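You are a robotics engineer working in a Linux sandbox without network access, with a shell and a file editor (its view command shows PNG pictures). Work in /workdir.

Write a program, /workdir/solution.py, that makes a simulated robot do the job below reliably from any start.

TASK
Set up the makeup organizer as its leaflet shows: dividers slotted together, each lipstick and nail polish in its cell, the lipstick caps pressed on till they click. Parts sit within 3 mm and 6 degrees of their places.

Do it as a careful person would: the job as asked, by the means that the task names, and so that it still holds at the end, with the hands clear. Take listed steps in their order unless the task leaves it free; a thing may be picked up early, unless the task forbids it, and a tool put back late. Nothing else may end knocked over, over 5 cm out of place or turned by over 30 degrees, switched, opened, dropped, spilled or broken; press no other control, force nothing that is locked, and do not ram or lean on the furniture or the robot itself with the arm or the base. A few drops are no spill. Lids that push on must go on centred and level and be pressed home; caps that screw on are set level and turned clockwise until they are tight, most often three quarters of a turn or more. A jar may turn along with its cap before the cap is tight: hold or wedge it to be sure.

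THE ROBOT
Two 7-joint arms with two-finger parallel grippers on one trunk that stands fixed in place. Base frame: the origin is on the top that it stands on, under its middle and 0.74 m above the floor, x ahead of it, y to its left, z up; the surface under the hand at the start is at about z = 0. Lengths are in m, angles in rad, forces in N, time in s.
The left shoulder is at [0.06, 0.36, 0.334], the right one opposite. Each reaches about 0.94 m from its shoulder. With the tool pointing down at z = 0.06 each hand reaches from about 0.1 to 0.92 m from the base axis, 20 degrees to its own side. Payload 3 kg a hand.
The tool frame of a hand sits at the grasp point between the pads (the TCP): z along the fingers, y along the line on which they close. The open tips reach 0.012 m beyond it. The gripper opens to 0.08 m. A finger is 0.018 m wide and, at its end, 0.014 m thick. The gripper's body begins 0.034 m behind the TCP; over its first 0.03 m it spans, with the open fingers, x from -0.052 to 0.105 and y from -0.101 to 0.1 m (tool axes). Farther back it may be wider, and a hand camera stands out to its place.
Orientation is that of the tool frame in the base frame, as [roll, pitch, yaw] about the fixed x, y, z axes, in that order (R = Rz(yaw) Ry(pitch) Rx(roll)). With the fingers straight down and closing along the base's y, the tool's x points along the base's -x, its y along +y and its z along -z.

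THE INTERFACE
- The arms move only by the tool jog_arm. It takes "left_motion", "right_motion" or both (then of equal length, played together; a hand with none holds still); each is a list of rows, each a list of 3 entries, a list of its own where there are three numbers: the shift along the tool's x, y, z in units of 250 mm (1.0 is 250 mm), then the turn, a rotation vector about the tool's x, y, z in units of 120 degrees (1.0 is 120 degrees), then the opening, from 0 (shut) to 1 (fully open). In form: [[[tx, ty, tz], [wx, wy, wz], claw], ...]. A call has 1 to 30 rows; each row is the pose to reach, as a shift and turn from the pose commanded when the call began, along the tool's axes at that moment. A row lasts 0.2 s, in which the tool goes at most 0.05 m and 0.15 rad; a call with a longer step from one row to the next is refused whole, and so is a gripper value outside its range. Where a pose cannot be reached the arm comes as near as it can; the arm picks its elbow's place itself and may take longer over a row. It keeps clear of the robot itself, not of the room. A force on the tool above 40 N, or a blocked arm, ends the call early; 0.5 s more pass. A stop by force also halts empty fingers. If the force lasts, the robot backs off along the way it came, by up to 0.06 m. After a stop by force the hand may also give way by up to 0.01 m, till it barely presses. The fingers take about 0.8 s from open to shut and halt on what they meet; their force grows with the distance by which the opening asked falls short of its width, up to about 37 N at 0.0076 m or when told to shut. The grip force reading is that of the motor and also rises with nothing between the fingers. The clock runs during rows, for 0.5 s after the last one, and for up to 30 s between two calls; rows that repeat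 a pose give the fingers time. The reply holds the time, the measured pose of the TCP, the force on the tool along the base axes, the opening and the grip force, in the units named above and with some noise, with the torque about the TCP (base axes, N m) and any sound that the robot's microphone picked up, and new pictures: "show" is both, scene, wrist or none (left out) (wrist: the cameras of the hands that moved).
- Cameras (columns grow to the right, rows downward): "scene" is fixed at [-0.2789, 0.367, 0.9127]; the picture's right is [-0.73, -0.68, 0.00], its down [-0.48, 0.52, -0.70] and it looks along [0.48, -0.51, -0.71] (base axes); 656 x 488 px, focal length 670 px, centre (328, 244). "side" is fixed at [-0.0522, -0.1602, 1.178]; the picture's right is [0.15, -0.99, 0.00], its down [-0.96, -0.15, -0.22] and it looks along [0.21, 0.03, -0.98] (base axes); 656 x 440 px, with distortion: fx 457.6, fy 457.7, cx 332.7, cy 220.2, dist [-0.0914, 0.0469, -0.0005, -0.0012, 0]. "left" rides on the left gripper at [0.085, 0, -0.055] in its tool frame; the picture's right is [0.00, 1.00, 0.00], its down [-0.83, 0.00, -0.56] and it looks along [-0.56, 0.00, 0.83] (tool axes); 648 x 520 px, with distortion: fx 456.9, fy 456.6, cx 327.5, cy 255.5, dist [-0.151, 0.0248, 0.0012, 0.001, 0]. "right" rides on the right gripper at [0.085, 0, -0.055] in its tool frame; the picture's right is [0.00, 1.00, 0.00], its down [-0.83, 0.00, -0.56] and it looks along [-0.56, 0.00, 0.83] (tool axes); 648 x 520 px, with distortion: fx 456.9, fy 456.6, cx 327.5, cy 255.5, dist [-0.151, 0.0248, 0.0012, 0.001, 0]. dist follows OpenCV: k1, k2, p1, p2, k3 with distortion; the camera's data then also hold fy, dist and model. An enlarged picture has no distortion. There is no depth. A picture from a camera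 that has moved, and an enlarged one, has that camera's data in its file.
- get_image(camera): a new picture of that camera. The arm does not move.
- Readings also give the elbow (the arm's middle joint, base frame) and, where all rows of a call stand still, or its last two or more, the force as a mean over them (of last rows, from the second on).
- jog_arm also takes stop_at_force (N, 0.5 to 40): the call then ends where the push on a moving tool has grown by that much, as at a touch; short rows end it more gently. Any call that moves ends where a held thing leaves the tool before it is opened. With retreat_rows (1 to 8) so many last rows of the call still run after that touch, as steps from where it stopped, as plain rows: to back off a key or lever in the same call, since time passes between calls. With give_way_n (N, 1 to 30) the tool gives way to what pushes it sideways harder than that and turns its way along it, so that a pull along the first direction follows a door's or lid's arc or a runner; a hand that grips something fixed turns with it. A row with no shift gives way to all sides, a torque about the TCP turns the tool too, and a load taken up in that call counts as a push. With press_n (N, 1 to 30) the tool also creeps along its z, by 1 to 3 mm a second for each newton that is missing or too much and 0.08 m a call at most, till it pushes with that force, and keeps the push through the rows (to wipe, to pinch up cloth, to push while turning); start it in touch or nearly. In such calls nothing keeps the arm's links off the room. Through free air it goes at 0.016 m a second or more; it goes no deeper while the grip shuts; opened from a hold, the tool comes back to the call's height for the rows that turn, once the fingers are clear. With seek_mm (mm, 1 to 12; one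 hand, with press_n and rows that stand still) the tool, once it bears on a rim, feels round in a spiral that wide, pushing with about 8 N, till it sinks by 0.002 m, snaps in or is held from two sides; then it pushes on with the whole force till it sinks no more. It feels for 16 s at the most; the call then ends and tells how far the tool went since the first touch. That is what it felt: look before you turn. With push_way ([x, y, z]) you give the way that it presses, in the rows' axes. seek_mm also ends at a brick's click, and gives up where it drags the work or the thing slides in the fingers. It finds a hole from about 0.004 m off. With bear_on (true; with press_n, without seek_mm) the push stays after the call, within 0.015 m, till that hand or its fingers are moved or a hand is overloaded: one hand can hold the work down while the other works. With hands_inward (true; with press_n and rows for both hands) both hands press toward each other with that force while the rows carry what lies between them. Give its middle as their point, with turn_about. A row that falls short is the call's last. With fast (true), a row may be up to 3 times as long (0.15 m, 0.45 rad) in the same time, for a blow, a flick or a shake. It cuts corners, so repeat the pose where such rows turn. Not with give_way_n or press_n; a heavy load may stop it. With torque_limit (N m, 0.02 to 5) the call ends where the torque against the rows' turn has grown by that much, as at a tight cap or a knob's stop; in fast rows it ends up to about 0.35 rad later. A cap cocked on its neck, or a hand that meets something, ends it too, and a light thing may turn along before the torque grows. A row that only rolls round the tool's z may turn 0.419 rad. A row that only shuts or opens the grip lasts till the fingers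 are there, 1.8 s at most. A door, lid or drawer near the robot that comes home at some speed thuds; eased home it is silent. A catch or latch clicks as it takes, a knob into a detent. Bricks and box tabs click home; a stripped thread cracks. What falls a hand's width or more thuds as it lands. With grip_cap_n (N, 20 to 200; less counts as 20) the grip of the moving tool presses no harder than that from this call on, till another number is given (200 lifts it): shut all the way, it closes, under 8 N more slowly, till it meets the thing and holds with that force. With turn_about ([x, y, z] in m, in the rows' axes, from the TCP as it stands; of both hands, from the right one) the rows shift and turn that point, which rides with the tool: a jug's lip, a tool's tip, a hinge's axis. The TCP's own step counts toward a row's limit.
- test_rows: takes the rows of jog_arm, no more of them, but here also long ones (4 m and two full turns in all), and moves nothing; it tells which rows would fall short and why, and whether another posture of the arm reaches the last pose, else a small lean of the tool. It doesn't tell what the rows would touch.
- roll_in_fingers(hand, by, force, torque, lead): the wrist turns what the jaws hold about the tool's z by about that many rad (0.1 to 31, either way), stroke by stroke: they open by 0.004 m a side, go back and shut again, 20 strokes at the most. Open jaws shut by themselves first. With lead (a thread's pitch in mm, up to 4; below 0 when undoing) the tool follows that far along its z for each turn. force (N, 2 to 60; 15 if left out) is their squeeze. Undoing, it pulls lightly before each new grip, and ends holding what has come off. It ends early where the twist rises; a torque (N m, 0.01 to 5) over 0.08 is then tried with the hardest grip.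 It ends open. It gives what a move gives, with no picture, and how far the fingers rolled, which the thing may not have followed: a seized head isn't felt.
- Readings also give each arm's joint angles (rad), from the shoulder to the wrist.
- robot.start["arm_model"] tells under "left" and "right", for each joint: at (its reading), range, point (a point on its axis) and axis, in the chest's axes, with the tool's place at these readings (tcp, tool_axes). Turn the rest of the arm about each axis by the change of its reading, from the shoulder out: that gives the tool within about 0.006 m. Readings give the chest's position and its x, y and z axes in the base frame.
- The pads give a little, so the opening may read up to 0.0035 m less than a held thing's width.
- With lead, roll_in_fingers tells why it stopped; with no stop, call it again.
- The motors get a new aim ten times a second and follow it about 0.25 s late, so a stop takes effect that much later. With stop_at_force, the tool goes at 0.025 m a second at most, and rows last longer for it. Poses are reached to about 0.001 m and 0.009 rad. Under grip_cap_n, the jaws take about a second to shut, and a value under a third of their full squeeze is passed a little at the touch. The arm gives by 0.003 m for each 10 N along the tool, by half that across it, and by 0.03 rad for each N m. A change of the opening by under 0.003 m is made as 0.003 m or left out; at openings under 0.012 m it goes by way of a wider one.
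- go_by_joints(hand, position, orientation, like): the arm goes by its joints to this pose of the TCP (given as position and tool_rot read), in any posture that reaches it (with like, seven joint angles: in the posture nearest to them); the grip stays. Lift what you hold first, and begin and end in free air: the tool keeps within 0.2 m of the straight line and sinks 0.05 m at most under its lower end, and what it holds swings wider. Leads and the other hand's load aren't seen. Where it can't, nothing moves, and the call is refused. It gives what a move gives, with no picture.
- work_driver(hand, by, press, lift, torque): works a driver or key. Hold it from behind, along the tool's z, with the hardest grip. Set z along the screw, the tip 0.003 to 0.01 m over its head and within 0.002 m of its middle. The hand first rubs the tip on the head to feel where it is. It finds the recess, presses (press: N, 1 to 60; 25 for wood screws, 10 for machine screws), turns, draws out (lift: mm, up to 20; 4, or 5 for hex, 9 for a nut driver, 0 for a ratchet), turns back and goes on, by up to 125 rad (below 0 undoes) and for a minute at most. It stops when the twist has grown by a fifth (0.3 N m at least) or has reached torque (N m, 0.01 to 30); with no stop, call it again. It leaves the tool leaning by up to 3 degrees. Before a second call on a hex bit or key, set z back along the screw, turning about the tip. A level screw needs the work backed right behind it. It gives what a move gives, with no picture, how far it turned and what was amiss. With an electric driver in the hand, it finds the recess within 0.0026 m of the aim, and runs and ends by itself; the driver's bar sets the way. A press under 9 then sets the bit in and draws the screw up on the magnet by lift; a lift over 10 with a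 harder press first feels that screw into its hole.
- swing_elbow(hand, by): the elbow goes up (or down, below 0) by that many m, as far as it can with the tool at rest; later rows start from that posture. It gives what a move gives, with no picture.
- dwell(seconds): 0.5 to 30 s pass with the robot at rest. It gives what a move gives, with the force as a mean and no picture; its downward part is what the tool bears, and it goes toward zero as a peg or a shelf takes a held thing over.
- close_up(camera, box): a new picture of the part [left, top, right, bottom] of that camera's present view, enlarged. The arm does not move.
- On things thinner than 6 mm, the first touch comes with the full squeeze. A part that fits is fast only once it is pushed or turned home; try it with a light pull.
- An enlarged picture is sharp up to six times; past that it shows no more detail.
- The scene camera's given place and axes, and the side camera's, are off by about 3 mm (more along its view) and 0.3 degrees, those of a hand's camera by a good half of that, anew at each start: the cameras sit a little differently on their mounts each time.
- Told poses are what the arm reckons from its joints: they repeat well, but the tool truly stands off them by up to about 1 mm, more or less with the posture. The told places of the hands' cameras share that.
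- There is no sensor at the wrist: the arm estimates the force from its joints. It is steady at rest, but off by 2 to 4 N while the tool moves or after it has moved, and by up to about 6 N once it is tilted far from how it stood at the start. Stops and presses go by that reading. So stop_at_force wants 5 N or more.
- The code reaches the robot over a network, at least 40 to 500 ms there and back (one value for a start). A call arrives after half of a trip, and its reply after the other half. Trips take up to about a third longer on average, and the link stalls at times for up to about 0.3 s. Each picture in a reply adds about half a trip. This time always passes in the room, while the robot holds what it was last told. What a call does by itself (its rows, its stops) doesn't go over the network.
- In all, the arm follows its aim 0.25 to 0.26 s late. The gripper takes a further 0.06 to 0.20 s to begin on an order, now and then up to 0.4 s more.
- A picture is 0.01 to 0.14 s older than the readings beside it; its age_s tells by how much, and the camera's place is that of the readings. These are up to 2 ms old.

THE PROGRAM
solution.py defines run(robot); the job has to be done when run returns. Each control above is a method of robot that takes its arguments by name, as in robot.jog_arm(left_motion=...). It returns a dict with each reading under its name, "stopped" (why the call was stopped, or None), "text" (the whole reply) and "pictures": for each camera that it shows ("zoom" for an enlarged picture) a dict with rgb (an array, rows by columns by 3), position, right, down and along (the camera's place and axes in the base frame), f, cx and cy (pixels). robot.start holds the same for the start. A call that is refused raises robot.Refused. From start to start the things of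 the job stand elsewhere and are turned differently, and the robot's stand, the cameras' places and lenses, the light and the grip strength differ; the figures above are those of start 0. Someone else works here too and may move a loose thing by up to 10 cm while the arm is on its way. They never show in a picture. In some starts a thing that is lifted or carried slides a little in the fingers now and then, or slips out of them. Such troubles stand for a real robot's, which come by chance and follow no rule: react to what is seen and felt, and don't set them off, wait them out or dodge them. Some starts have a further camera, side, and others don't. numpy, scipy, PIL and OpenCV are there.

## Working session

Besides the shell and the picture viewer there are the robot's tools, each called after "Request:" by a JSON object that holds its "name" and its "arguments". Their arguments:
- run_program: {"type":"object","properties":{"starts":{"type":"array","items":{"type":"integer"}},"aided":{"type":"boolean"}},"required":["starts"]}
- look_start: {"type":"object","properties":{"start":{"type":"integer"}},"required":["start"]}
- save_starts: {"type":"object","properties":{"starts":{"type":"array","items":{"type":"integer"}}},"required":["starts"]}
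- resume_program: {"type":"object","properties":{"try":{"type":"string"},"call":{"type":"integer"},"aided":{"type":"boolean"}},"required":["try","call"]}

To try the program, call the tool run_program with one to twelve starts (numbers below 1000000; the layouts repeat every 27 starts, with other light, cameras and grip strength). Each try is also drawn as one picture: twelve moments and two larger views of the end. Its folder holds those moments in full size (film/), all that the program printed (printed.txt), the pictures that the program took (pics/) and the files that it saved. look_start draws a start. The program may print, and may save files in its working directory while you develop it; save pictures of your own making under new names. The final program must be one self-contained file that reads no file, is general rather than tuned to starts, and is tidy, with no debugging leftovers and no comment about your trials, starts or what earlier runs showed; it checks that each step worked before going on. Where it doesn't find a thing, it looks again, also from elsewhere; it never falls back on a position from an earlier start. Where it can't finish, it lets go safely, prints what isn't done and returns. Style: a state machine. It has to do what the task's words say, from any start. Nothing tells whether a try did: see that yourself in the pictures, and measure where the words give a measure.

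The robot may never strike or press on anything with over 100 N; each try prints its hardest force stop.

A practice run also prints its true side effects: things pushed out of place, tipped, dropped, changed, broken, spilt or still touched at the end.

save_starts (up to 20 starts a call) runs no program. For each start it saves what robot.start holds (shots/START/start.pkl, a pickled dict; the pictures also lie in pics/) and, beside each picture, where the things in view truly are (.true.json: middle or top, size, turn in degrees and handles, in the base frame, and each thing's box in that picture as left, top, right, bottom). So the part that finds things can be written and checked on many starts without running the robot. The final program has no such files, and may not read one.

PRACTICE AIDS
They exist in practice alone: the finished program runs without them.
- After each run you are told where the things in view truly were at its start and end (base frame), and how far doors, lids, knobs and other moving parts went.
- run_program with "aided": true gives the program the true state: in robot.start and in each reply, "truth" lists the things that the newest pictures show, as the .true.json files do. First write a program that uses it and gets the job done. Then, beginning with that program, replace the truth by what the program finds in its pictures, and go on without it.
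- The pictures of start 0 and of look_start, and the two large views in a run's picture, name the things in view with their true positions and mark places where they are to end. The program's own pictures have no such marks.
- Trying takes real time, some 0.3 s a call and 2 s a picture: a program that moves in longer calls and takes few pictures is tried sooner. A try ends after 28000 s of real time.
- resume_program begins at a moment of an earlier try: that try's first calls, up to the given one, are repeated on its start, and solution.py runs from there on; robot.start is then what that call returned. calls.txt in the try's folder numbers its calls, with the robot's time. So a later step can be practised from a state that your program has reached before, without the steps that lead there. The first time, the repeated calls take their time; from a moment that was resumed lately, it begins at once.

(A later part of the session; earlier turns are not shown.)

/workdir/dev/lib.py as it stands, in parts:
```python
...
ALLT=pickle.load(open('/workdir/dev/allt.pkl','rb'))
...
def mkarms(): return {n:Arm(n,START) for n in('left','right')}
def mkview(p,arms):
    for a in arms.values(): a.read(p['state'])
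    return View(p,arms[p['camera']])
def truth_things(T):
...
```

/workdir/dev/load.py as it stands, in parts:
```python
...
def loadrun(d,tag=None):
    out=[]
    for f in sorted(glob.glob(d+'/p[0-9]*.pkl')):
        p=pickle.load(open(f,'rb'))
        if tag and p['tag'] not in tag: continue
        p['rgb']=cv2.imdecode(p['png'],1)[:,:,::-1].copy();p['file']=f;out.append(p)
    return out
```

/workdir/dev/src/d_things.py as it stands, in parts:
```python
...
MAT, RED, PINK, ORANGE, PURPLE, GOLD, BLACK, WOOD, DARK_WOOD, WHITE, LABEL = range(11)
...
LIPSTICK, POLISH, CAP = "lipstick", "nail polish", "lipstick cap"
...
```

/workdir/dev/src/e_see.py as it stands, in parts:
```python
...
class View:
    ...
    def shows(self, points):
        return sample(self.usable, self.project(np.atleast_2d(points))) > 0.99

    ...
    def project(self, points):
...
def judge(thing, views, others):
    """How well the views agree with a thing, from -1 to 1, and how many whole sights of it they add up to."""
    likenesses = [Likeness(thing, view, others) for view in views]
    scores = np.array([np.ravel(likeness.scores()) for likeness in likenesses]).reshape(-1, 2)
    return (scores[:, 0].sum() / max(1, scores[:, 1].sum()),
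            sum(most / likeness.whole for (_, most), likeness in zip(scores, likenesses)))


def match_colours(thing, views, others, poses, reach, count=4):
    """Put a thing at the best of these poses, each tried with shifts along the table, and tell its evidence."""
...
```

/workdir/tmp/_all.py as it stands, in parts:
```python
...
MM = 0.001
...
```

```bash
cd /workdir/dev; cat src/e_see.py
```

```text
# ---------------------------------------------------------------- pictures

# The hue in degrees, the saturation and the brightness of each material, all against the green mat.
PALETTE = {
    RED: ((-10, 10), (0.3, 9), (-9, 9)),
    PINK: ((14, 35), (0.3, 1.2), (-1.3, 9)),
    ORANGE: ((-55, -15), (0.36, 9), (-1.5, 9)),
    PURPLE: ((41, 76), (0.2, 9), (-9, 9)),
    GOLD: ((-84, -55), (0.3, 9), (-9, 9)),
    BLACK: ((-200, 200), (-9, 0.55), (-9, -0.85)),
    WOOD: ((-50, -14), (0.26, 0.95), (-9, 0.3)),
    DARK_WOOD: ((-35, 20), (0.15, 0.5), (-9, -0.25)),
    WHITE: ((-15, 50), (0.055, 0.25), (-0.75, 9)),
    LABEL: ((8, 36), (0.15, 0.55), (-9, -0.4))}


def between(values, bounds, softness):
    return np.clip(np.minimum(values - bounds[0], bounds[1] - values) / softness + 0.5, 0, 1)


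def sample(image, pixels):
    """The values of an image at pixels, interpolated."""
    flat = np.clip(pixels.reshape(-1, 2), -10, 2000).astype(np.float32)
    padded = np.zeros((math.ceil(len(flat) / 1024) * 1024 or 1024, 2), np.float32)
    padded[:len(flat)] = flat
    values = cv2.remap(image, padded.reshape(-1, 1024, 2), None, cv2.INTER_LINEAR, borderMode=cv2.BORDER_CONSTANT)
    return values.reshape(len(padded), -1)[:len(flat)].reshape(pixels.shape[:-1] + image.shape[2:])


class View:
    """A picture from a hand's camera."""

    def __init__(self, data, arm):
        self.arm, self.tool = arm, arm.pose
        axes = Rotation.from_matrix(np.column_stack([data["right"], data["down"], data["along"]])).as_matrix()
        self.told = make_pose(data["position"], axes)
        self.focal = np.array([data["f"], data.get("fy") or data["f"]])
        self.centre = np.array([data["cx"], data["cy"]])
        self.distortion = np.zeros(5) if data.get("dist") is None else np.array(data["dist"], float)
        self.rgb = np.ascontiguousarray(data["rgb"]).astype(np.float32)
        self.size = np.array(self.rgb.shape[1::-1])
        smooth = cv2.GaussianBlur(self.rgb, (0, 0), 0.7) + 8
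        light = smooth.mean(2, keepdims=True)
        self.tones = np.sqrt(np.concatenate([light, 9 * smooth * 80 / light], 2))
        self.usable = np.zeros(self.rgb.shape[:2], np.float32)
        self.usable[3:-3, 3:-3] = 1
        self.hide_fingers(arm.gap)
        self.shares = self.sort_colours(np.log(smooth))

    def sort_colours(self, logs):
        """For each material, from 0 to 1, whether a pixel has its colour."""
        tints = np.dstack([logs[..., 0] - logs[..., 1], logs[..., 2] - logs[..., 1], logs.mean(2)])
        few, mat = tints[::4, ::4].reshape(-1, 3), self.arm.mat_tint
        for tolerance in (0.1, 0.06, 0.04) if mat is None else (0.04,):
            green = few[norm(few[:, :2] - ((-0.11, -0.2) if mat is None else mat[:2])) < tolerance]
            if len(green) > 400:
                mat = np.median(green, 0)
        if self.arm.mat_tint is None:
            self.arm.mat_tint = mat
        red, blue, light = cv2.split(tints - np.float32((-0.11, -0.2, 4.6) if mat is None else mat))
        hue, saturation = np.degrees(np.arctan2(blue, red)), np.hypot(red, blue)
        shares = {material: between(hue, hues, 5) * between(saturation, strengths, 0.04) * between(light, lights, 0.2)
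                  for material, (hues, strengths, lights) in PALETTE.items()}
        shares[MAT] = between(saturation, (-9, 0.05), 0.03) * between(light, (-1.1, 9), 0.3)
        return shares

    def mat_outline(self):
        """The corners of the convex hull of the mat in the picture."""
        green = cv2.erode((self.shares[MAT] * self.usable > 0.8).astype(np.uint8), np.ones((5, 5)))
        _, labels, stats, _ = cv2.connectedComponentsWithStats(green)
        wide = (stats[:, cv2.CC_STAT_AREA] > 1500)[labels] & (green > 0)
        return cv2.convexHull(cv2.findNonZero(wide.astype(np.uint8)))[:, 0] if wide.any() else np.zeros((0, 2), int)

    def shows(self, points):
        return sample(self.usable, self.project(np.atleast_2d(points))) > 0.99

    @property
    def pose(self):
        return self.told @ self.arm.mount_error

    @property
    def eye(self):
        return self.pose[:3, 3]

    def project(self, points):
        pose = self.pose
        local = (points - pose[:3, 3]) @ pose[:3, :3]
        flat = local[..., :2] / np.maximum(local[..., 2:], 1e-3)
        x, y = flat[..., 0], flat[..., 1]
        k1, k2, p1, p2, k3 = self.distortion
        square = x * x + y * y
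        held = np.minimum(square, 1.5)
        scale = 1 + held * (k1 + held * (k2 + held * k3))
        bent = np.stack([x * scale + 2 * p1 * x * y + p2 * (square + 2 * x * x),
                         y * scale + p1 * (square + 2 * y * y) + 2 * p2 * x * y], -1)
        return np.where((square < 4)[..., None], bent, 10 * flat) * self.focal + self.centre

    def rays(self, pixels):
        flat = ((np.asarray(pixels, float) - self.centre) / self.focal).reshape(-1, 1, 2)
        if self.distortion.any() and len(flat):
            flat = cv2.undistortPointsIter(flat, np.eye(3), self.distortion, None, None, (1, 8, 0))
        return unit(np.column_stack([flat[:, 0], np.ones(len(flat))])) @ self.pose[:3, :3].T

    def at_height(self, pixels, height):
        rays = self.rays(pixels)
        return self.eye + rays * ((height - self.eye[Z]) / np.minimum(rays[:, Z], -1e-3))[:, None]

    def pixel_size(self, point):
        return norm(point - self.eye) / self.focal[0]

    def hide(self, points):
        outline = cv2.convexHull(np.clip(self.project(points), -5000, 5000).astype(np.int32))
        cv2.fillConvexPoly(self.usable, outline, 0)

    def hide_balls(self, balls):
        pose = self.pose
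        rim = rot(Z, np.arange(10) * math.pi / 5)[..., X] @ pose[:3, :3].T
        for ball in balls[(balls[:, :3] - pose[:3, 3]) @ pose[:3, Z] > balls[:, 3] + 0.03]:
            self.hide(ball[:3] + rim * ball[3] * 1.1)

    def hide_fingers(self, gap):
        for side in (-1, 1):
            inner = side * (gap / 2 - 0.003)
            for box in ([(-0.012, inner, -0.013), (0.012, side * (gap / 2 + 0.019), 0.014)],
                        [(-0.013, side * (gap / 2 + 0.001), -0.04), (0.013, side * (gap / 2 + 0.029), -0.006)]):
                self.hide(apply(self.tool, box_corners(np.array([box]))))


class Outline:
    """The edges of a thing that a view shows, each with how the picture changes across it."""

    STEP = 0.5

    def __init__(self, thing, view, others, reach):
        self.view = view
        eye = view.eye
        pixel = view.pixel_size(thing.middle)
        points, directions = thing.shape.edges(apply(inverse(thing.pose), eye), max(4 * pixel, thing.shape.radius / 50))
        placed = apply(thing.pose, points)
        pixels = view.project(placed)
        along = view.project(apply(thing.pose, points + 1e-4 * directions)) - pixels
        keep = (sample(view.usable, pixels) > 0.99) & (norm(along) > 0.25e-4 / pixel)
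        points, placed, pixels, normals = points[keep], placed[keep], pixels[keep], unit(along[keep])[:, ::-1] * (1, -1)
        things = [thing] + others
        visible = cast_all(things, eye, unit(placed - eye))[0] > norm(placed - eye) - 0.4 * MM
        (depth, material, face), (depth_after, material_after, face_after) = (
            cast_all(things, eye, view.rays(pixels + side * 0.2 * normals)) for side in (-1, 1))
        keep = visible & ((material != material_after) | (face != face_after) | (abs(depth - depth_after) > 2 * MM))
        self.points, self.pixels, self.normals = points[keep], pixels[keep], normals[keep]
        self.sides = material[keep], material_after[keep]
        self.offsets = np.arange(-round(reach) - 2, round(reach) + 2.1, self.STEP)
        self.strength = self.edge_strength()

    def edge_strength(self):
        along = self.normals[:, ::-1] * (1, -1)
        steps = np.concatenate([self.offsets[:1] - self.STEP, self.offsets, self.offsets[-1:] + self.STEP])
        line = self.pixels[:, None] + steps[:, None] * self.normals[:, None]
        tones = sum(sample(self.view.tones, line + k * along[:, None]) for k in (-1.5, 0, 1.5)) / 3
        change = norm(tones[:, 2:] - tones[:, :-2]) * (sample(self.view.usable, line[:, 1:-1]) > 0.99)
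        strength = change ** 2 / (change.max(1, keepdims=True) ** 2 + 0.35 ** 2)
        return strength

    def travel(self, pose):
        """How far each point lies along its normal with the thing at another pose, in pixels."""
        return ((self.view.project(apply(pose, self.points)) - self.pixels) * self.normals).sum(1)

    def pull(self, travel, width):
        """For each point, the way to the edge near it and how much that edge counts."""
        away = self.offsets - travel[:, None]
        weights = self.strength ** 1.5 * np.exp(-0.5 * (away / width) ** 2)
        total = weights.sum(1) + 1e-9
        return (weights * away).sum(1) / total, total / (total + 0.3)

    def support(self, travel):
        """For each point, from 0 to 1, whether the picture has an edge right there."""
        return (self.strength * (abs(self.offsets - travel[:, None]) <= 0.75)).max(1)


def fit_edges(thing, views, others, spread, axes=np.eye(3), reach=2.5 * MM):
    """Move a thing till its edges lie on those in the views, and tell the share of them that do.

    The spread says how far it may be off along and about the axes. The thing also keeps how well each of
    these six numbers was pinned down.
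    """
    frame = make_pose(thing.middle, axes)
    start = inverse(frame) @ thing.pose
    spread = np.array(spread, float)
    twist = np.zeros(6)
    pixel = min(view.pixel_size(thing.middle) for view in views)
    for search in (max(reach / pixel, 3), 3):
        outlines = [Outline(thing, view, others, search * pixel / view.pixel_size(thing.middle)) for view in views]
        outlines = [outline for outline in outlines if len(outline.points) > 5]
        if not outlines:
            return 0.0
        slopes = [np.column_stack([outline.travel(frame @ twist_pose(twist + step) @ start) for step in 1e-5 * np.eye(6)])
                  / 1e-5 for outline in outlines]
        change = np.zeros(6)
        for width in np.repeat(np.geomspace(search / 2, 1.0, 6), 3):
            information, push = np.diag(spread ** -2), -(twist + change) / spread ** 2
            for outline, slope in zip(outlines, slopes):
                way, weight = outline.pull(slope @ change, width)
                weighted = slope.T * weight / 4
                information += weighted @ slope
                push += weighted @ way
            change += np.linalg.solve(information, push) * min(2.0, 1 + 1 / width ** 2)
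        twist += change
        thing.pose = frame @ twist_pose(twist) @ start
    thing.information = information
    return np.concatenate([outline.support(slope @ change) for outline, slope in zip(outlines, slopes)]).mean()


class Likeness:
    """How well a view's colours agree with a thing, where it is now or a little way off."""

    def __init__(self, thing, view, others):
        self.view, self.main = view, thing.shape.materials[0]
        eye, middle = view.eye, thing.middle
        sideways = unit(np.cross(middle - eye, (0.8, 0.6, 0)))
        steps = np.linspace(-1.2, 1.2, 55) * thing.shape.radius
        grid = middle + steps[:, None, None] * sideways + steps[:, None] * unit(np.cross(middle - eye, sideways))
        rays = unit(grid - eye).reshape(-1, 3)
        depth, materials, _ = thing.cast(eye, rays)
        inside = np.isfinite(depth)
        around = cv2.erode(np.minimum(depth, 9).reshape(55, 55), np.ones((5, 5))).ravel()
        keep = around < 9
        rays, inside, materials, depth = rays[keep], inside[keep], materials[keep], np.minimum(depth, 9)[keep]
        depth = np.where(inside, depth, around[keep])
        other_depth, other_materials, _ = cast_all(others, eye, rays)
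        keep = np.where(inside, depth < other_depth + 1 * MM, other_materials == MAT)
        self.whole = max(1, inside.sum())
        self.points = (eye + rays * depth[:, None])[keep]
        self.materials = np.where(inside, materials, -1)[keep]

    def scores(self, shifts=np.zeros((1, 3))):
        """For each shift, the evidence for the thing and the most that there could be."""
        view = self.view
        pixels = view.project(self.points + shifts[:, None])
        gains = -0.3 - 0.7 * sample(view.shares[MAT], pixels)
        for material in np.unique(self.materials):
            these = self.materials == material
            if material < 0:
                gains[:, these] = -sample(view.shares[self.main], pixels[:, these])
            else:
                gains[:, these] += 1.3 * sample(view.shares[material], pixels[:, these])
        usable = sample(view.usable, pixels)
        return (gains * usable).sum(1), usable @ (self.materials >= 0)


def judge(thing, views, others):
    """How well the views agree with a thing, from -1 to 1, and how many whole sights of it they add up to."""
    likenesses = [Likeness(thing, view, others) for view in views]
    scores = np.array([np.ravel(likeness.scores()) for likeness in likenesses]).reshape(-1, 2)
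    return (scores[:, 0].sum() / max(1, scores[:, 1].sum()),
            sum(most / likeness.whole for (_, most), likeness in zip(scores, likenesses)))


def match_colours(thing, views, others, poses, reach, count=4):
    """Put a thing at the best of these poses, each tried with shifts along the table, and tell its evidence."""
    steps = np.linspace(-reach, reach, 2 * count + 1)
    shifts = np.array([(x, y, 0) for x in steps for y in steps])
    best = (-np.inf, thing.pose)
    for thing.pose in poses:
        scores = sum(Likeness(thing, view, others).scores(shifts)[0] for view in views) - norm(shifts)
        if scores.max() > best[0]:
            best = (scores.max(), shift(*shifts[scores.argmax()]) @ thing.pose)
    thing.pose = best[1]
    return best[0]
```

```bash
cd /workdir/dev; cat src/f_find.py; cat lib.py t11.py dbg.py expc.py build.sh
```

```text
# ---------------------------------------------------------------- finding the things

ON_TABLE = (4 * MM, 4 * MM, 0.5 * MM, 0.15 * DEG, 0.15 * DEG, 4 * DEG)
GOOD_LIKENESS, POOR_LIKENESS = 0.42, 0.15
RACK_SLOTS = [shift(y=y * MM, z=8 * MM) for y in (60, 20, -20, -60)]


class Table:
    """Everything on the table. A thing whose pose is None has yet to be found."""

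    def __init__(self):
        self.leaflet, self.tray, self.rack, self.long = Thing(LEAFLET), Thing(TRAY), Thing(RACK), Thing(LONG)
        self.shorts = [Thing(SHORT) for _ in range(3)]
        self.lipsticks = [Thing(LIPSTICK, colour) for colour in COLOURS]
        self.polishes = [Thing(POLISH, colour) for colour in COLOURS]
        self.caps = [Thing(CAP) for _ in COLOURS]
        self.things = [self.leaflet, self.tray, self.rack, self.long, *self.shorts, *self.polishes,
                       *self.lipsticks, *self.caps]

    def known(self, *but):
        return [thing for thing in self.things if thing.pose is not None and thing not in but]

    def missing(self):
        return [thing for thing in self.things if thing.pose is None]

    def find_missing(self, views):
        for thing in self.missing():
            if thing is self.leaflet:
                self.find_leaflet(views)
            elif not (thing.kind in (LONG, SHORT) and self.find_in_rack(thing, views)):
                self.find_loose(thing, views)

    def find_leaflet(self, views):
        leaflet = self.leaflet
        leaflet.pose = shift(0.5, 0, 0) @ turn(Y, 30 * DEG)
        for reach, count, turns in ((0.3, 12, (-8, 0, 8)), (0.03, 5, range(-8, 9, 2)), (0.006, 3, (-1, 0, 1))):
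            match_colours(leaflet, views, [], leaflet.spun(np.radians(turns)), reach, count)
        fit_edges(leaflet, views, [], ON_TABLE, reach=8 * MM)
        likeness, sights = judge(leaflet, views, [])
        if likeness < POOR_LIKENESS or sights < 0.3:
            leaflet.pose = None

    def find_in_rack(self, divider, views):
        if self.rack.pose is None:
            return False
        others = self.known()
        slots = [self.rack.pose @ slot for slot in RACK_SLOTS]
        free = [slot for slot in slots if all(flat_distance(slot, other.pose) > 10 * MM for other in others)]
        if free:
            match_colours(divider, views, others, free, 2 * MM, 1)
            fit_edges(divider, views, others, (2 * MM, 2 * MM, 0.5 * MM, 0.2 * DEG, 0.2 * DEG, 1 * DEG))
            likeness, sights = judge(divider, views, others)
            if likeness > GOOD_LIKENESS and sights > 0.3:
                return True
        divider.pose = None
        return False

    def patches(self, thing, view):
        """Places on the mat that have a thing's colour and no known thing to account for it, the widest first."""
        material, stride = thing.shape.materials[0], 3
        coloured = (view.shares[material] * view.usable)[::stride, ::stride] > 0.5
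        mat, outline = np.zeros(coloured.shape, np.uint8), view.mat_outline()
        if len(outline) < 3:
            return []
        cv2.fillConvexPoly(mat, outline // stride, 1)
        rows, columns = np.nonzero(coloured & (cv2.dilate(mat, np.ones((7, 7))) > 0))
        pixels = np.column_stack([columns, rows]) * stride
        alike = [other for other in self.known() if other is self.leaflet or other.kind in (RACK, LONG, SHORT)
                 or material in other.shape.materials]
        for offset in ((0, 0), (4, 4), (-4, -4), (4, -4), (-4, 4)):
            pixels = pixels[cast_all(alike, view.eye, view.rays(pixels + offset))[1] == MAT]
        mask = np.zeros_like(mat)
        mask[pixels[:, 1] // stride, pixels[:, 0] // stride] = 1
        _, _, stats, centres = cv2.connectedComponentsWithStats(cv2.morphologyEx(mask, cv2.MORPH_CLOSE, np.ones((3, 3))))
        places = view.at_height(centres[1:] * stride, min(thing.shape.middle[Z], 0.025))
        areas = stats[1:, cv2.CC_STAT_AREA] * (stride * view.pixel_size(places)) ** 2
        return [(area, view, place) for area, place in zip(areas, places) if area > 0.04 * thing.shape.radius ** 2]

    def find_loose(self, thing, views):
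        others = self.known()
        radius = thing.shape.radius
        patches = sorted((patch for view in views for patch in self.patches(thing, view)), key=lambda p: -p[0])
        best = (GOOD_LIKENESS, None)
        for _, view, place in patches[:6]:
            showing = [other for other in views if other is view or other.shows(place)[0]]
            poses = [shift(*place[:2]) @ pose for pose in thing.resting_poses()]
            match_colours(thing, showing[:0] + [view] + [v for v in showing if v is not view][:1], others, poses,
                          0.55 * radius, 6)
            likeness, sights = self.settle(thing, showing, 0.12 * radius)
            if likeness > best[0] and sights > 0.55:
                best = (likeness, thing.pose)
                if likeness > 0.6:
                    break
        thing.pose = best[1]

    def settle(self, thing, views, reach):
        """Measure a thing that rests near its believed pose, and judge the result."""
        others = self.known(thing)
        spins = [0] if thing.kind in (LIPSTICK, CAP) and abs(thing.pose[Z, Z]) > 0.95 else [0, -4, 4, -8, 8]
        match_colours(thing, views, others, thing.spun(np.radians(spins)), reach)
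        fit_edges(thing, views, others, ON_TABLE, reach=max(2.5 * MM, 0.05 * thing.shape.radius))
        return judge(thing, views, others)
import glob,os,pickle,time
_src=''.join(open(f).read() for f in sorted(glob.glob(os.path.dirname(os.path.abspath(__file__))+'/src/*.py')))
open('/workdir/tmp/_all.py','w').write(_src)
exec(compile(_src,'/workdir/tmp/_all.py','exec'))
from load import loadrun; from mont import mont
np.set_printoptions(precision=3, suppress=True, linewidth=200)
ALLT=pickle.load(open('/workdir/dev/allt.pkl','rb'))
START=pickle.load(open('/workdir/shots/0/start.pkl','rb'))
def mkarms(): return {n:Arm(n,START) for n in('left','right')}
def mkview(p,arms):
    for a in arms.values(): a.read(p['state'])
    return View(p,arms[p['camera']])
def truth_things(T):
    out=[]
    inv={v:k for k,v in COLOURS.items()}
    for t in T:
        n=t['name'];c=np.array(t['centre']);col=inv.get(n.split()[0])
        kind={'makeup organizer':TRAY}.get(n,n if not col else n.split(' ',1)[1])
        try: th=Thing(kind,col)
        except Exception: continue
        if kind not in (TRAY,LONG,SHORT,CAP,LIPSTICK,POLISH): continue
        R=turn(Z,t['yaw']*DEG)
        if kind==CAP and t['tilt']>45: R=R@turn(Y,t['tilt']*DEG)
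        th.pose=shift(*c)@R@shift(*-th.shape.middle); out.append(th)
    return out
def overlay(view,things,sel=None,box=None,k=3,margin=12):
    im=view.rgb[:,:,::-1].astype(np.uint8)
    os_=[Outline(t,view,[o for o in things if o is not t],2) for t in (sel or things)]
    if box is None:
        px=np.concatenate([o.pixels for o in os_]+[np.zeros((0,2))])
        if not len(px): return im
        lo=np.maximum(px.min(0)-margin,0).astype(int);hi=np.minimum(px.max(0)+margin,view.size).astype(int)
    else: lo,hi=np.array(box[:2]),np.array(box[2:])
    if k>20: k=k/(hi-lo).max()
    im=im[lo[1]:hi[1],lo[0]:hi[0]]; im=np.clip(im*(200/max(np.percentile(im,98),60)),0,255).astype(np.uint8)
    im=cv2.resize(im,None,fx=k,fy=k,interpolation=cv2.INTER_CUBIC)
    for o in os_:
        s=o.support(np.zeros(len(o.points)))
        for p,v in zip(o.pixels,s):
            q=((p-lo+0.5)*k-0.5)*16
            cv2.circle(im,(int(q[0]),int(q[1])),16,(255,255,0) if v>0.5 else (0,0,255),-1,cv2.LINE_AA,4)
    return im
from lib import *
import sys
ims=[]
for run,st in [('006',1),('006',8),('006',17),('006',6)]+[('008',s) for s in (2,6,12,20,24,25)]:
    arms=mkarms(); vs=[]
    for p in loadrun('../runs/%s_start%d'%(run,st),['survey']):
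        v=mkview(p,arms); v.hide_balls(np.concatenate([TRUNK]+[a.balls()[BALL_LINK<=(1 if a is v.arm else 7)] for a in arms.values()])); vs.append(v)
    T=Table(); t=time.time(); T.find_missing(vs); t=time.time()-t; tr=truth_things(ALLT[st]); out=[]
    for th in T.things:
        if th.pose is None: out.append(th.name+' MISSING'); continue
        l,s=judge(th,vs,T.known(th)); c=[u for u in tr if u.name==th.name]
        e=min([norm(u.middle-th.middle) for u in c]+[9])*1e3
        out.append('%s %.2f/%.1f'%(th.kind[:1]+th.kind[-1],l,s)+('' if e<4 or not c else ' e%.0f'%e))
    print(st,'%.1fs'%t,', '.join(out),T.leaflet.pose[:2,3] if T.leaflet.pose is not None else '',heading(T.leaflet.pose[:,0])/DEG)
    if str(st) in sys.argv: ims+=[overlay(v,T.known(),box=(0,0,648,520),k=1) for v in vs]
if ims: mont(ims,'../tmp/m.png',3,1)


# ---- dev only
import pickle, time as _time, os
np.set_printoptions(precision=3, suppress=True, linewidth=200)
def short(r): return ' | '.join(l for l in r['text'].split('\n') if not l.startswith(('left_','right_','chest','time','left joints','right joints','truth')))
class Spy:
    """wraps the robot, logs and saves"""
    def __init__(s, robot):
        s.r=robot; s.start=robot.start; s.Refused=robot.Refused; s.n=0; s.last=robot.start; s.truth=robot.start.get('truth'); s.verbose=False; s.quiet=False; s.tag=''
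    def __getattr__(s, name):
        def f(**kw):
            try: r=getattr(s.r,name)(**kw)
            except s.Refused as e:
                print('  REFUSED',name,e); raise
            s.n+=1
            if r.get('truth'): s.truth=r['truth']
            if 'time' in r:
                s.last=r
                h=kw.get('hand') or ('left' if 'left_motion' in kw else 'right')
                extra=short(r)
                if not s.quiet and (s.verbose or extra or r['stopped']):
                    print('  #%d %.1f %s %s p%s F%s T%s gap %.4f gf %.0f %s'%(s.n,r['time'],name[:3],h[0],r[h+'_position'],r[h+'_ft_force'],r[h+'_wrist_torque'],r[h+'_finger_gap'],r[h+'_grasp_force'],extra))
            elif name=='test_rows' and 'short' in r['text']: print('  test',r['text'])
            for c,p in r.get('pictures',{}).items():
                d={k:v for k,v in p.items() if k!='rgb'}
                d['png']=cv2.imencode('.png',p['rgb'][:,:,::-1])[1]
                d['camera']=kw.get('camera');d['truth']=r.get('truth');d['tag']=s.tag
                d['state']={k:v for k,v in s.last.items() if k.startswith(('left_','right_'))}
                d['n']=s.n
                pickle.dump(d,open('p%04d.pkl'%s.n,'wb'))
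            return r
        return f
class Wedge:
    x0=0.45
    def distance(s,c): return np.maximum(c[...,2]-0.27,np.maximum((s.x0-c[...,0])*0.85+c[...,2]*0.5,abs(c[...,1])-0.36))
    def balls(s): return np.array([(s.x0+0.55*t,y,0.83*t,0.01) for t in np.arange(0,0.31,0.02) for y in np.arange(-0.34,0.34,0.02)])
def truth_things(T):
    out=[]
    inv={v:k for k,v in COLOURS.items()}
    for t in T:
        n=t['name'];c=np.array(t['centre']);col=inv.get(n.split()[0])
        kind={'makeup organizer':TRAY}.get(n,n if not col else n.split(' ',1)[1])
        if kind not in (TRAY,LONG,SHORT,CAP,LIPSTICK,POLISH): continue
        th=Thing(kind,col)
        R=turn(Z,t['yaw']*DEG)
        if kind==CAP and t['tilt']>45: R=R@turn(Y,t['tilt']*DEG)
        th.pose=shift(*c)@R@shift(*-th.shape.middle); out.append(th)
    return out
def look(d,point,dist,pitches=(34,24,44,10),yaws=range(0,360,30),arms=None):
    best=[];fx=np.concatenate([d.room.fixtures(),d.room.clutter()])
    for arm in arms or d.arms:
        for k,pitch in enumerate(pitches):
            for yaw in yaws:
                T=viewing_pose(point,dist,yaw*DEG,pitch*DEG)
                if d.room.hand_gap(T,0.08,fx)<0.02: continue
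                b=d.room.best_posture(arm,[T])
                if b: best.append((b[0]+0.25*k+0.1*abs(b[1]-arm.joints).max(),arm,b[1]))
    for c,arm,q in sorted(best,key=lambda b:b[0])[:3]:
        try: d.bring(arm,q); return d.picture(arm)
        except Setback as e: print(e,arm.joints,q)
    print('no look',point)
def goto(d,arm,poses):
    b=d.room.best_posture(arm,poses)
    if not b: print('no posture'); return False
    d.bring(arm,b[1]); return True
def down(p,yaw=0,pitch=0): return shift(*p)@turn(Z,yaw*DEG)@TOOL_DOWN@turn(Y,pitch*DEG)
#!/bin/bash
# build.sh files...
cd /workdir/dev; cat "$@" > ../solution.py; python3 -m py_compile ../solution.py
```

View /workdir/start0/pics/000_scene.png

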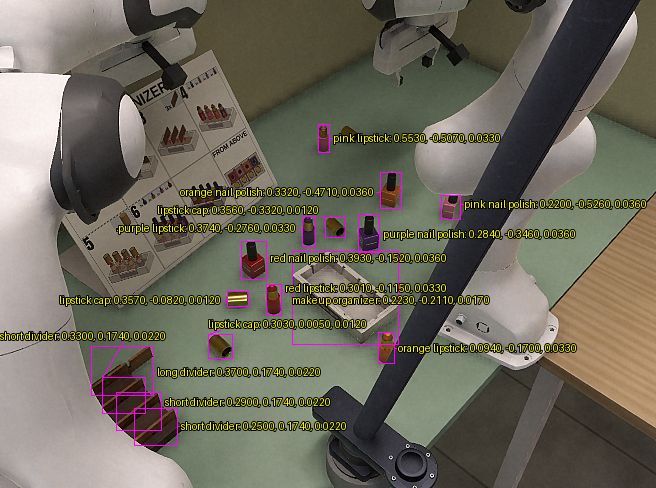

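```bash
cd /workdir/dev; cat load.py mont.py t10.py exp3.py exp2.py; python3 - <<'E'
import pickle
A=pickle.load(open('allt.pkl','rb'))
for t in A[0]: print(t)
E
```

```text
import pickle,glob,cv2,numpy as np
def loadrun(d,tag=None):
    out=[]
    for f in sorted(glob.glob(d+'/p[0-9]*.pkl')):
        p=pickle.load(open(f,'rb'))
        if tag and p['tag'] not in tag: continue
        p['rgb']=cv2.imdecode(p['png'],1)[:,:,::-1].copy();p['file']=f;out.append(p)
    return out
import sys,cv2,numpy as np
def mont(files,out,cols=3,scale=1.0,labels=None):
    ims=[cv2.imread(f) if isinstance(f,str) else f for f in files]
    ims=[cv2.resize(i,None,fx=scale,fy=scale,interpolation=cv2.INTER_AREA if scale<1 else cv2.INTER_CUBIC) for i in ims]
    H=max(i.shape[0] for i in ims);W=max(i.shape[1] for i in ims)
    rows=(len(ims)+cols-1)//cols
    M=np.zeros((rows*H,cols*W,3),np.uint8)
    for k,i in enumerate(ims):
        r,c=divmod(k,cols)
        M[r*H:r*H+i.shape[0],c*W:c*W+i.shape[1]]=i
        l=labels[k] if labels else (files[k][-32:] if isinstance(files[k],str) else str(k))
        cv2.putText(M,l,(c*W+4,r*H+14),0,0.45,(0,255,255),1)
    cv2.imwrite(out,M)
if __name__=='__main__':
    mont(sys.argv[4:],sys.argv[1],int(sys.argv[2]),float(sys.argv[3]))
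from dims import *
from scipy.optimize import least_squares
S=[1e3,1e3,1e3,57.3,57.3,57.3]
for st,run,tag in ((1,'007','cal'),(1,'006','tray'),(8,'006','tray'),(17,'006','tray')):
  arms=mkarms(); ps=loadrun('../runs/%s_start%d'%(run,st),[tag]); things=truth_things(ALLT[st]); tray=things[0]; p0=tray.pose
  vs=[mkview(p,arms) for p in ps]; obs=[]
  for v in vs:
    tray.pose=p0; s=fit_edges(tray,[v],things[1:],[5*MM,5*MM,3*MM,.5*DEG,.5*DEG,2*DEG],reach=5*MM); s=fit_edges(tray,[v],things[1:],[5*MM,5*MM,3*MM,.5*DEG,.5*DEG,2*DEG],reach=1*MM)
    o=Outline(tray,v,things[1:],2); m,wt=measure(o); k=(wt>0.6)&(abs(m)<1.2)
    obs.append((v,o.points[k],o.pixels[k]+o.normals[k]*m[k,None],o.normals[k]))
  for name in ('right','left'):
   for top,zs in ((0,3),(1,3),(0,.1)):
    O=[o for o in obs if o[0].arm.name==name]
    if top: O=[(v,P[P[:,2]>0.0329],px[P[:,2]>0.0329],n[P[:,2]>0.0329]) for v,P,px,n in O]
    def res(x):
        arms[name].mount_error=twist_pose(x[:6]); T=p0@twist_pose(x[6:12]); R=[x[:6]/np.repeat([2*MM,.3*DEG],3),x[6:12]/[3*MM,3*MM,zs*MM,.3*DEG,.3*DEG,2*DEG]]
        for i,(v,P,px,n) in enumerate(O):
            e=x[12+6*i:18+6*i]; R+=[((v.project(apply(T@twist_pose(e),P))-px)*n).sum(1)/0.7,e/np.repeat([.4*MM,.05*DEG],3)]
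        return np.concatenate(R)
    r=least_squares(res,np.zeros(12+6*len(O)),x_scale=1e-3); x=r.x
    print(st,run,name,top,zs,'cost %.0f'%r.cost,'mount',(x[:6]*S).round(2),'tray',(x[6:12]*S).round(2),'view',(x[12:].reshape(-1,6).std(0)*S)[:3].round(2))
def run(robot):
    robot=Spy(robot);d=Driver(robot);d.room.leaflet=Wedge()
    for a in d.arms: d.jog(a,shift(z=max(0,0.35-a.pose[2,3]))@a.pose)
    L,R=d.arms
    robot.tag='survey'
    for p in ((0.4,0.22),(0.15,-0.04),(0.45,-0.1)): look(d,(*p,0),0.46,arms=[L])
    for p in ((0.3,-0.3),(0.2,-0.56),(0.55,-0.55)): look(d,(*p,0),0.46,arms=[R])
def touch(d,arm,top,depth,label):
    d.jog(arm,top,pause=2); f0=d.robot.dwell(seconds=0.6)[arm.name+'_ft_force']
    d.robot.quiet=True
    ok=d.jog(arm,shift(z=-depth)@top,step=0.003,stop_at_force=8)
    z=arm.pose[2,3]; out=[]
    if not ok:
        for k in range(3):
            r=d.robot.dwell(seconds=0.6); d.take(r); out.append('%.1f:%.1f'%(arm.pose[2,3]*1e3,arm.force[2]-f0[2])); T=r[arm.name+'_wrist_torque']
            if k<2: d.jog(arm,shift(z=-0.0015)@arm.aim,step=0.001)
        print(label,'stop z %.1f'%(z*1e3),out,T)
    else: print(label,'no touch to %.1f'%(z*1e3))
    d.robot.quiet=False
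    d.jog(arm,top)
def run(robot):
    robot=Spy(robot);d=Driver(robot);d.room.leaflet=Wedge()
    for a in d.arms: d.jog(a,shift(z=max(0,0.35-a.pose[2,3]))@a.pose)
    L,R=d.arms
    things=truth_things(robot.start['truth']); d.room.things=things; tray=things[0]; ty=heading(tray.pose[:,0])/DEG
    robot.tag='cal'
    for arm in (R,L):
        for k,(dist,pitch) in enumerate(((0.16,0),(0.35,34),(0.2,60),(0.2,-15),(0.3,65),(0.16,34),(0.3,-10),(0.2,10))):
            look(d,tray.middle,dist,pitches=(pitch,pitch*0.7),yaws=[ty+90*k+o for o in (0,-30,30,180)],arms=[arm])
    for arm in (L,R):
        goto(d,arm,[down((*apply(tray.pose,(0,0,0))[:2],0.13),ty)]) or goto(d,arm,[down((*apply(tray.pose,(0,0,0))[:2],0.13),ty+180)])
        d.set_opening(arm,0); R0=arm.aim[:3,:3]
        for lab,p,z in (('floor',(0,0),0.034),('rim',(-0.02,0.040),0.055),('mat',(0,0.075),0.022),('mat',(0,-0.075),0.022)):
            P=apply(tray.pose,(*p,0))
            if min(norm(t.middle[:2]-P[:2]) for t in things[1:])<0.045 or d.room.hand_gap(make_pose((*P[:2],z-0.005),R0),0,d.room.clutter([tray]))<0.002: print('skip',lab); continue
            d.jog(arm,make_pose((*P[:2],0.1),R0)); touch(d,arm,make_pose((*P[:2],z),R0),0.024,arm.name+' '+lab); d.jog(arm,make_pose((*P[:2],0.1),R0))
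        d.set_opening(arm,0.08)
    arm=R;d.set_opening(arm,0)
    for pitch,z in ((0,.025),(30,.025),(45,.03),(55,.035),(65,.045),(80,.06),(-25,.035),(-35,.05),(-45,.07),(-60,.1)):
        for yaw in (0,180,-90,90,-45,135):
            T=down((0.42,-0.66,z+0.004),yaw,pitch)
            if d.room.hand_gap(shift(z=0.03)@T,0,d.room.clutter())>0.02 and d.room.best_posture(arm,[shift(z=0.12)@T,shift(z=0.03)@T]): break
        else: print('none',pitch); continue
        goto(d,arm,[shift(z=0.12)@T,shift(z=0.03)@T]); touch(d,arm,T,z-0.002,'pitch %d yaw %d'%(pitch,yaw)); d.jog(arm,shift(z=0.12)@T)
{'name': 'makeup organizer', 'centre': [0.223, -0.211, 0.017], 'size': [0.176, 0.088, 0.033], 'yaw': 176.0, 'tilt': 0, 'foot_top_z': [0.0, 0.033]}
{'name': 'long divider', 'centre': [0.37, 0.174, 0.022], 'size': [0.163, 0.004, 0.028], 'yaw': -90.0, 'tilt': 0, 'foot_top_z': [0.008, 0.036]}
{'name': 'short divider', 'centre': [0.33, 0.174, 0.022], 'size': [0.075, 0.004, 0.028], 'yaw': -90.0, 'tilt': 0, 'foot_top_z': [0.008, 0.036]}
{'name': 'short divider', 'centre': [0.29, 0.174, 0.022], 'size': [0.075, 0.004, 0.028], 'yaw': -90.0, 'tilt': 0, 'foot_top_z': [0.008, 0.036]}
{'name': 'short divider', 'centre': [0.25, 0.174, 0.022], 'size': [0.075, 0.004, 0.028], 'yaw': -90.0, 'tilt': 0, 'foot_top_z': [0.008, 0.036]}
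{'name': 'red lipstick', 'centre': [0.301, -0.115, 0.033], 'size': [0.024, 0.024, 0.065], 'yaw': 129.0, 'tilt': 0, 'foot_top_z': [0.0, 0.065]}
{'name': 'red nail polish', 'centre': [0.393, -0.152, 0.036], 'size': [0.032, 0.032, 0.072], 'yaw': -4.0, 'tilt': 0, 'foot_top_z': [0.0, 0.072]}
{'name': 'pink lipstick', 'centre': [0.553, -0.507, 0.033], 'size': [0.024, 0.024, 0.065], 'yaw': 6.0, 'tilt': 0, 'foot_top_z': [0.0, 0.065]}
{'name': 'pink nail polish', 'centre': [0.22, -0.526, 0.036], 'size': [0.032, 0.032, 0.072], 'yaw': 25.0, 'tilt': 0, 'foot_top_z': [0.0, 0.072]}
{'name': 'orange lipstick', 'centre': [0.094, -0.17, 0.033], 'size': [0.024, 0.024, 0.065], 'yaw': -32.0, 'tilt': 0, 'foot_top_z': [0.0, 0.065]}
{'name': 'orange nail polish', 'centre': [0.332, -0.471, 0.036], 'size': [0.032, 0.032, 0.072], 'yaw': -71.0, 'tilt': 0, 'foot_top_z': [0.0, 0.072]}
{'name': 'purple lipstick', 'centre': [0.374, -0.276, 0.033], 'size': [0.024, 0.024, 0.065], 'yaw': -32.0, 'tilt': 0, 'foot_top_z': [0.0, 0.065]}
{'name': 'purple nail polish', 'centre': [0.284, -0.346, 0.036], 'size': [0.032, 0.032, 0.072], 'yaw': 152.0, 'tilt': 0, 'foot_top_z': [0.0, 0.072]}
{'name': 'lipstick cap', 'centre': [0.303, 0.005, 0.012], 'size': [0.024, 0.024, 0.034], 'yaw': -3.0, 'tilt': 90, 'foot_top_z': [0.0, 0.024]}
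{'name': 'lipstick cap', 'centre': [0.357, -0.082, 0.012], 'size': [0.024, 0.024, 0.034], 'yaw': -132.0, 'tilt': 90, 'foot_top_z': [0.0, 0.024]}
{'name': 'lipstick cap', 'centre': [0.356, -0.332, 0.012], 'size': [0.024, 0.024, 0.034], 'yaw': -12.0, 'tilt': 90, 'foot_top_z': [0.0, 0.024]}
```

```bash
cd /workdir/dev; cat > t12.py <<'E'
from lib import *
import sys
rows=[]
for run,st in [('006',1),('006',8),('006',17),('006',6)]+[('008',s) for s in (2,6,12,20,24,25)]:
    arms=mkarms(); vs=[mkview(p,arms) for p in loadrun('../runs/%s_start%d'%(run,st),['survey'])]
    tr=truth_things(ALLT[st]); ims=[]; out=[]
    for th in tr:
        if th.kind!=LIPSTICK: continue
        sv=[v for v in vs if v.shows(th.middle)[0]]; oth=[o for o in tr if o is not th]
        for v in (sv+sv)[:2]:
            p0=th.pose; match_colours(th,[v],oth,[p0],3*MM); l,s=judge(th,[v],oth); c=v.project(th.middle); th.pose=p0
            im=cv2.getRectSubPix(v.rgb,(56,56),tuple(c.astype(float)))[:,:,::-1]
            sh=np.dstack([cv2.getRectSubPix(v.shares[m].astype(np.float32),(56,56),tuple(c.astype(float))) for m in (GOLD,MAT,th.colour)])*255
            im=cv2.resize(np.hstack([np.clip(im*1.3,0,255),sh]).astype(np.uint8),None,fx=1.7,fy=1.7,interpolation=cv2.INTER_CUBIC)
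            cv2.putText(im,'%.2f'%l,(2,12),0,0.45,(0,255,255),1); ims.append(im)
    while len(ims)<8: ims.append(ims[0]*0)
    rows.append(np.hstack(ims))
cv2.imwrite('../tmp/m.png',np.vstack(rows))
E
python3 t12.py
```

```text
(no output)
```

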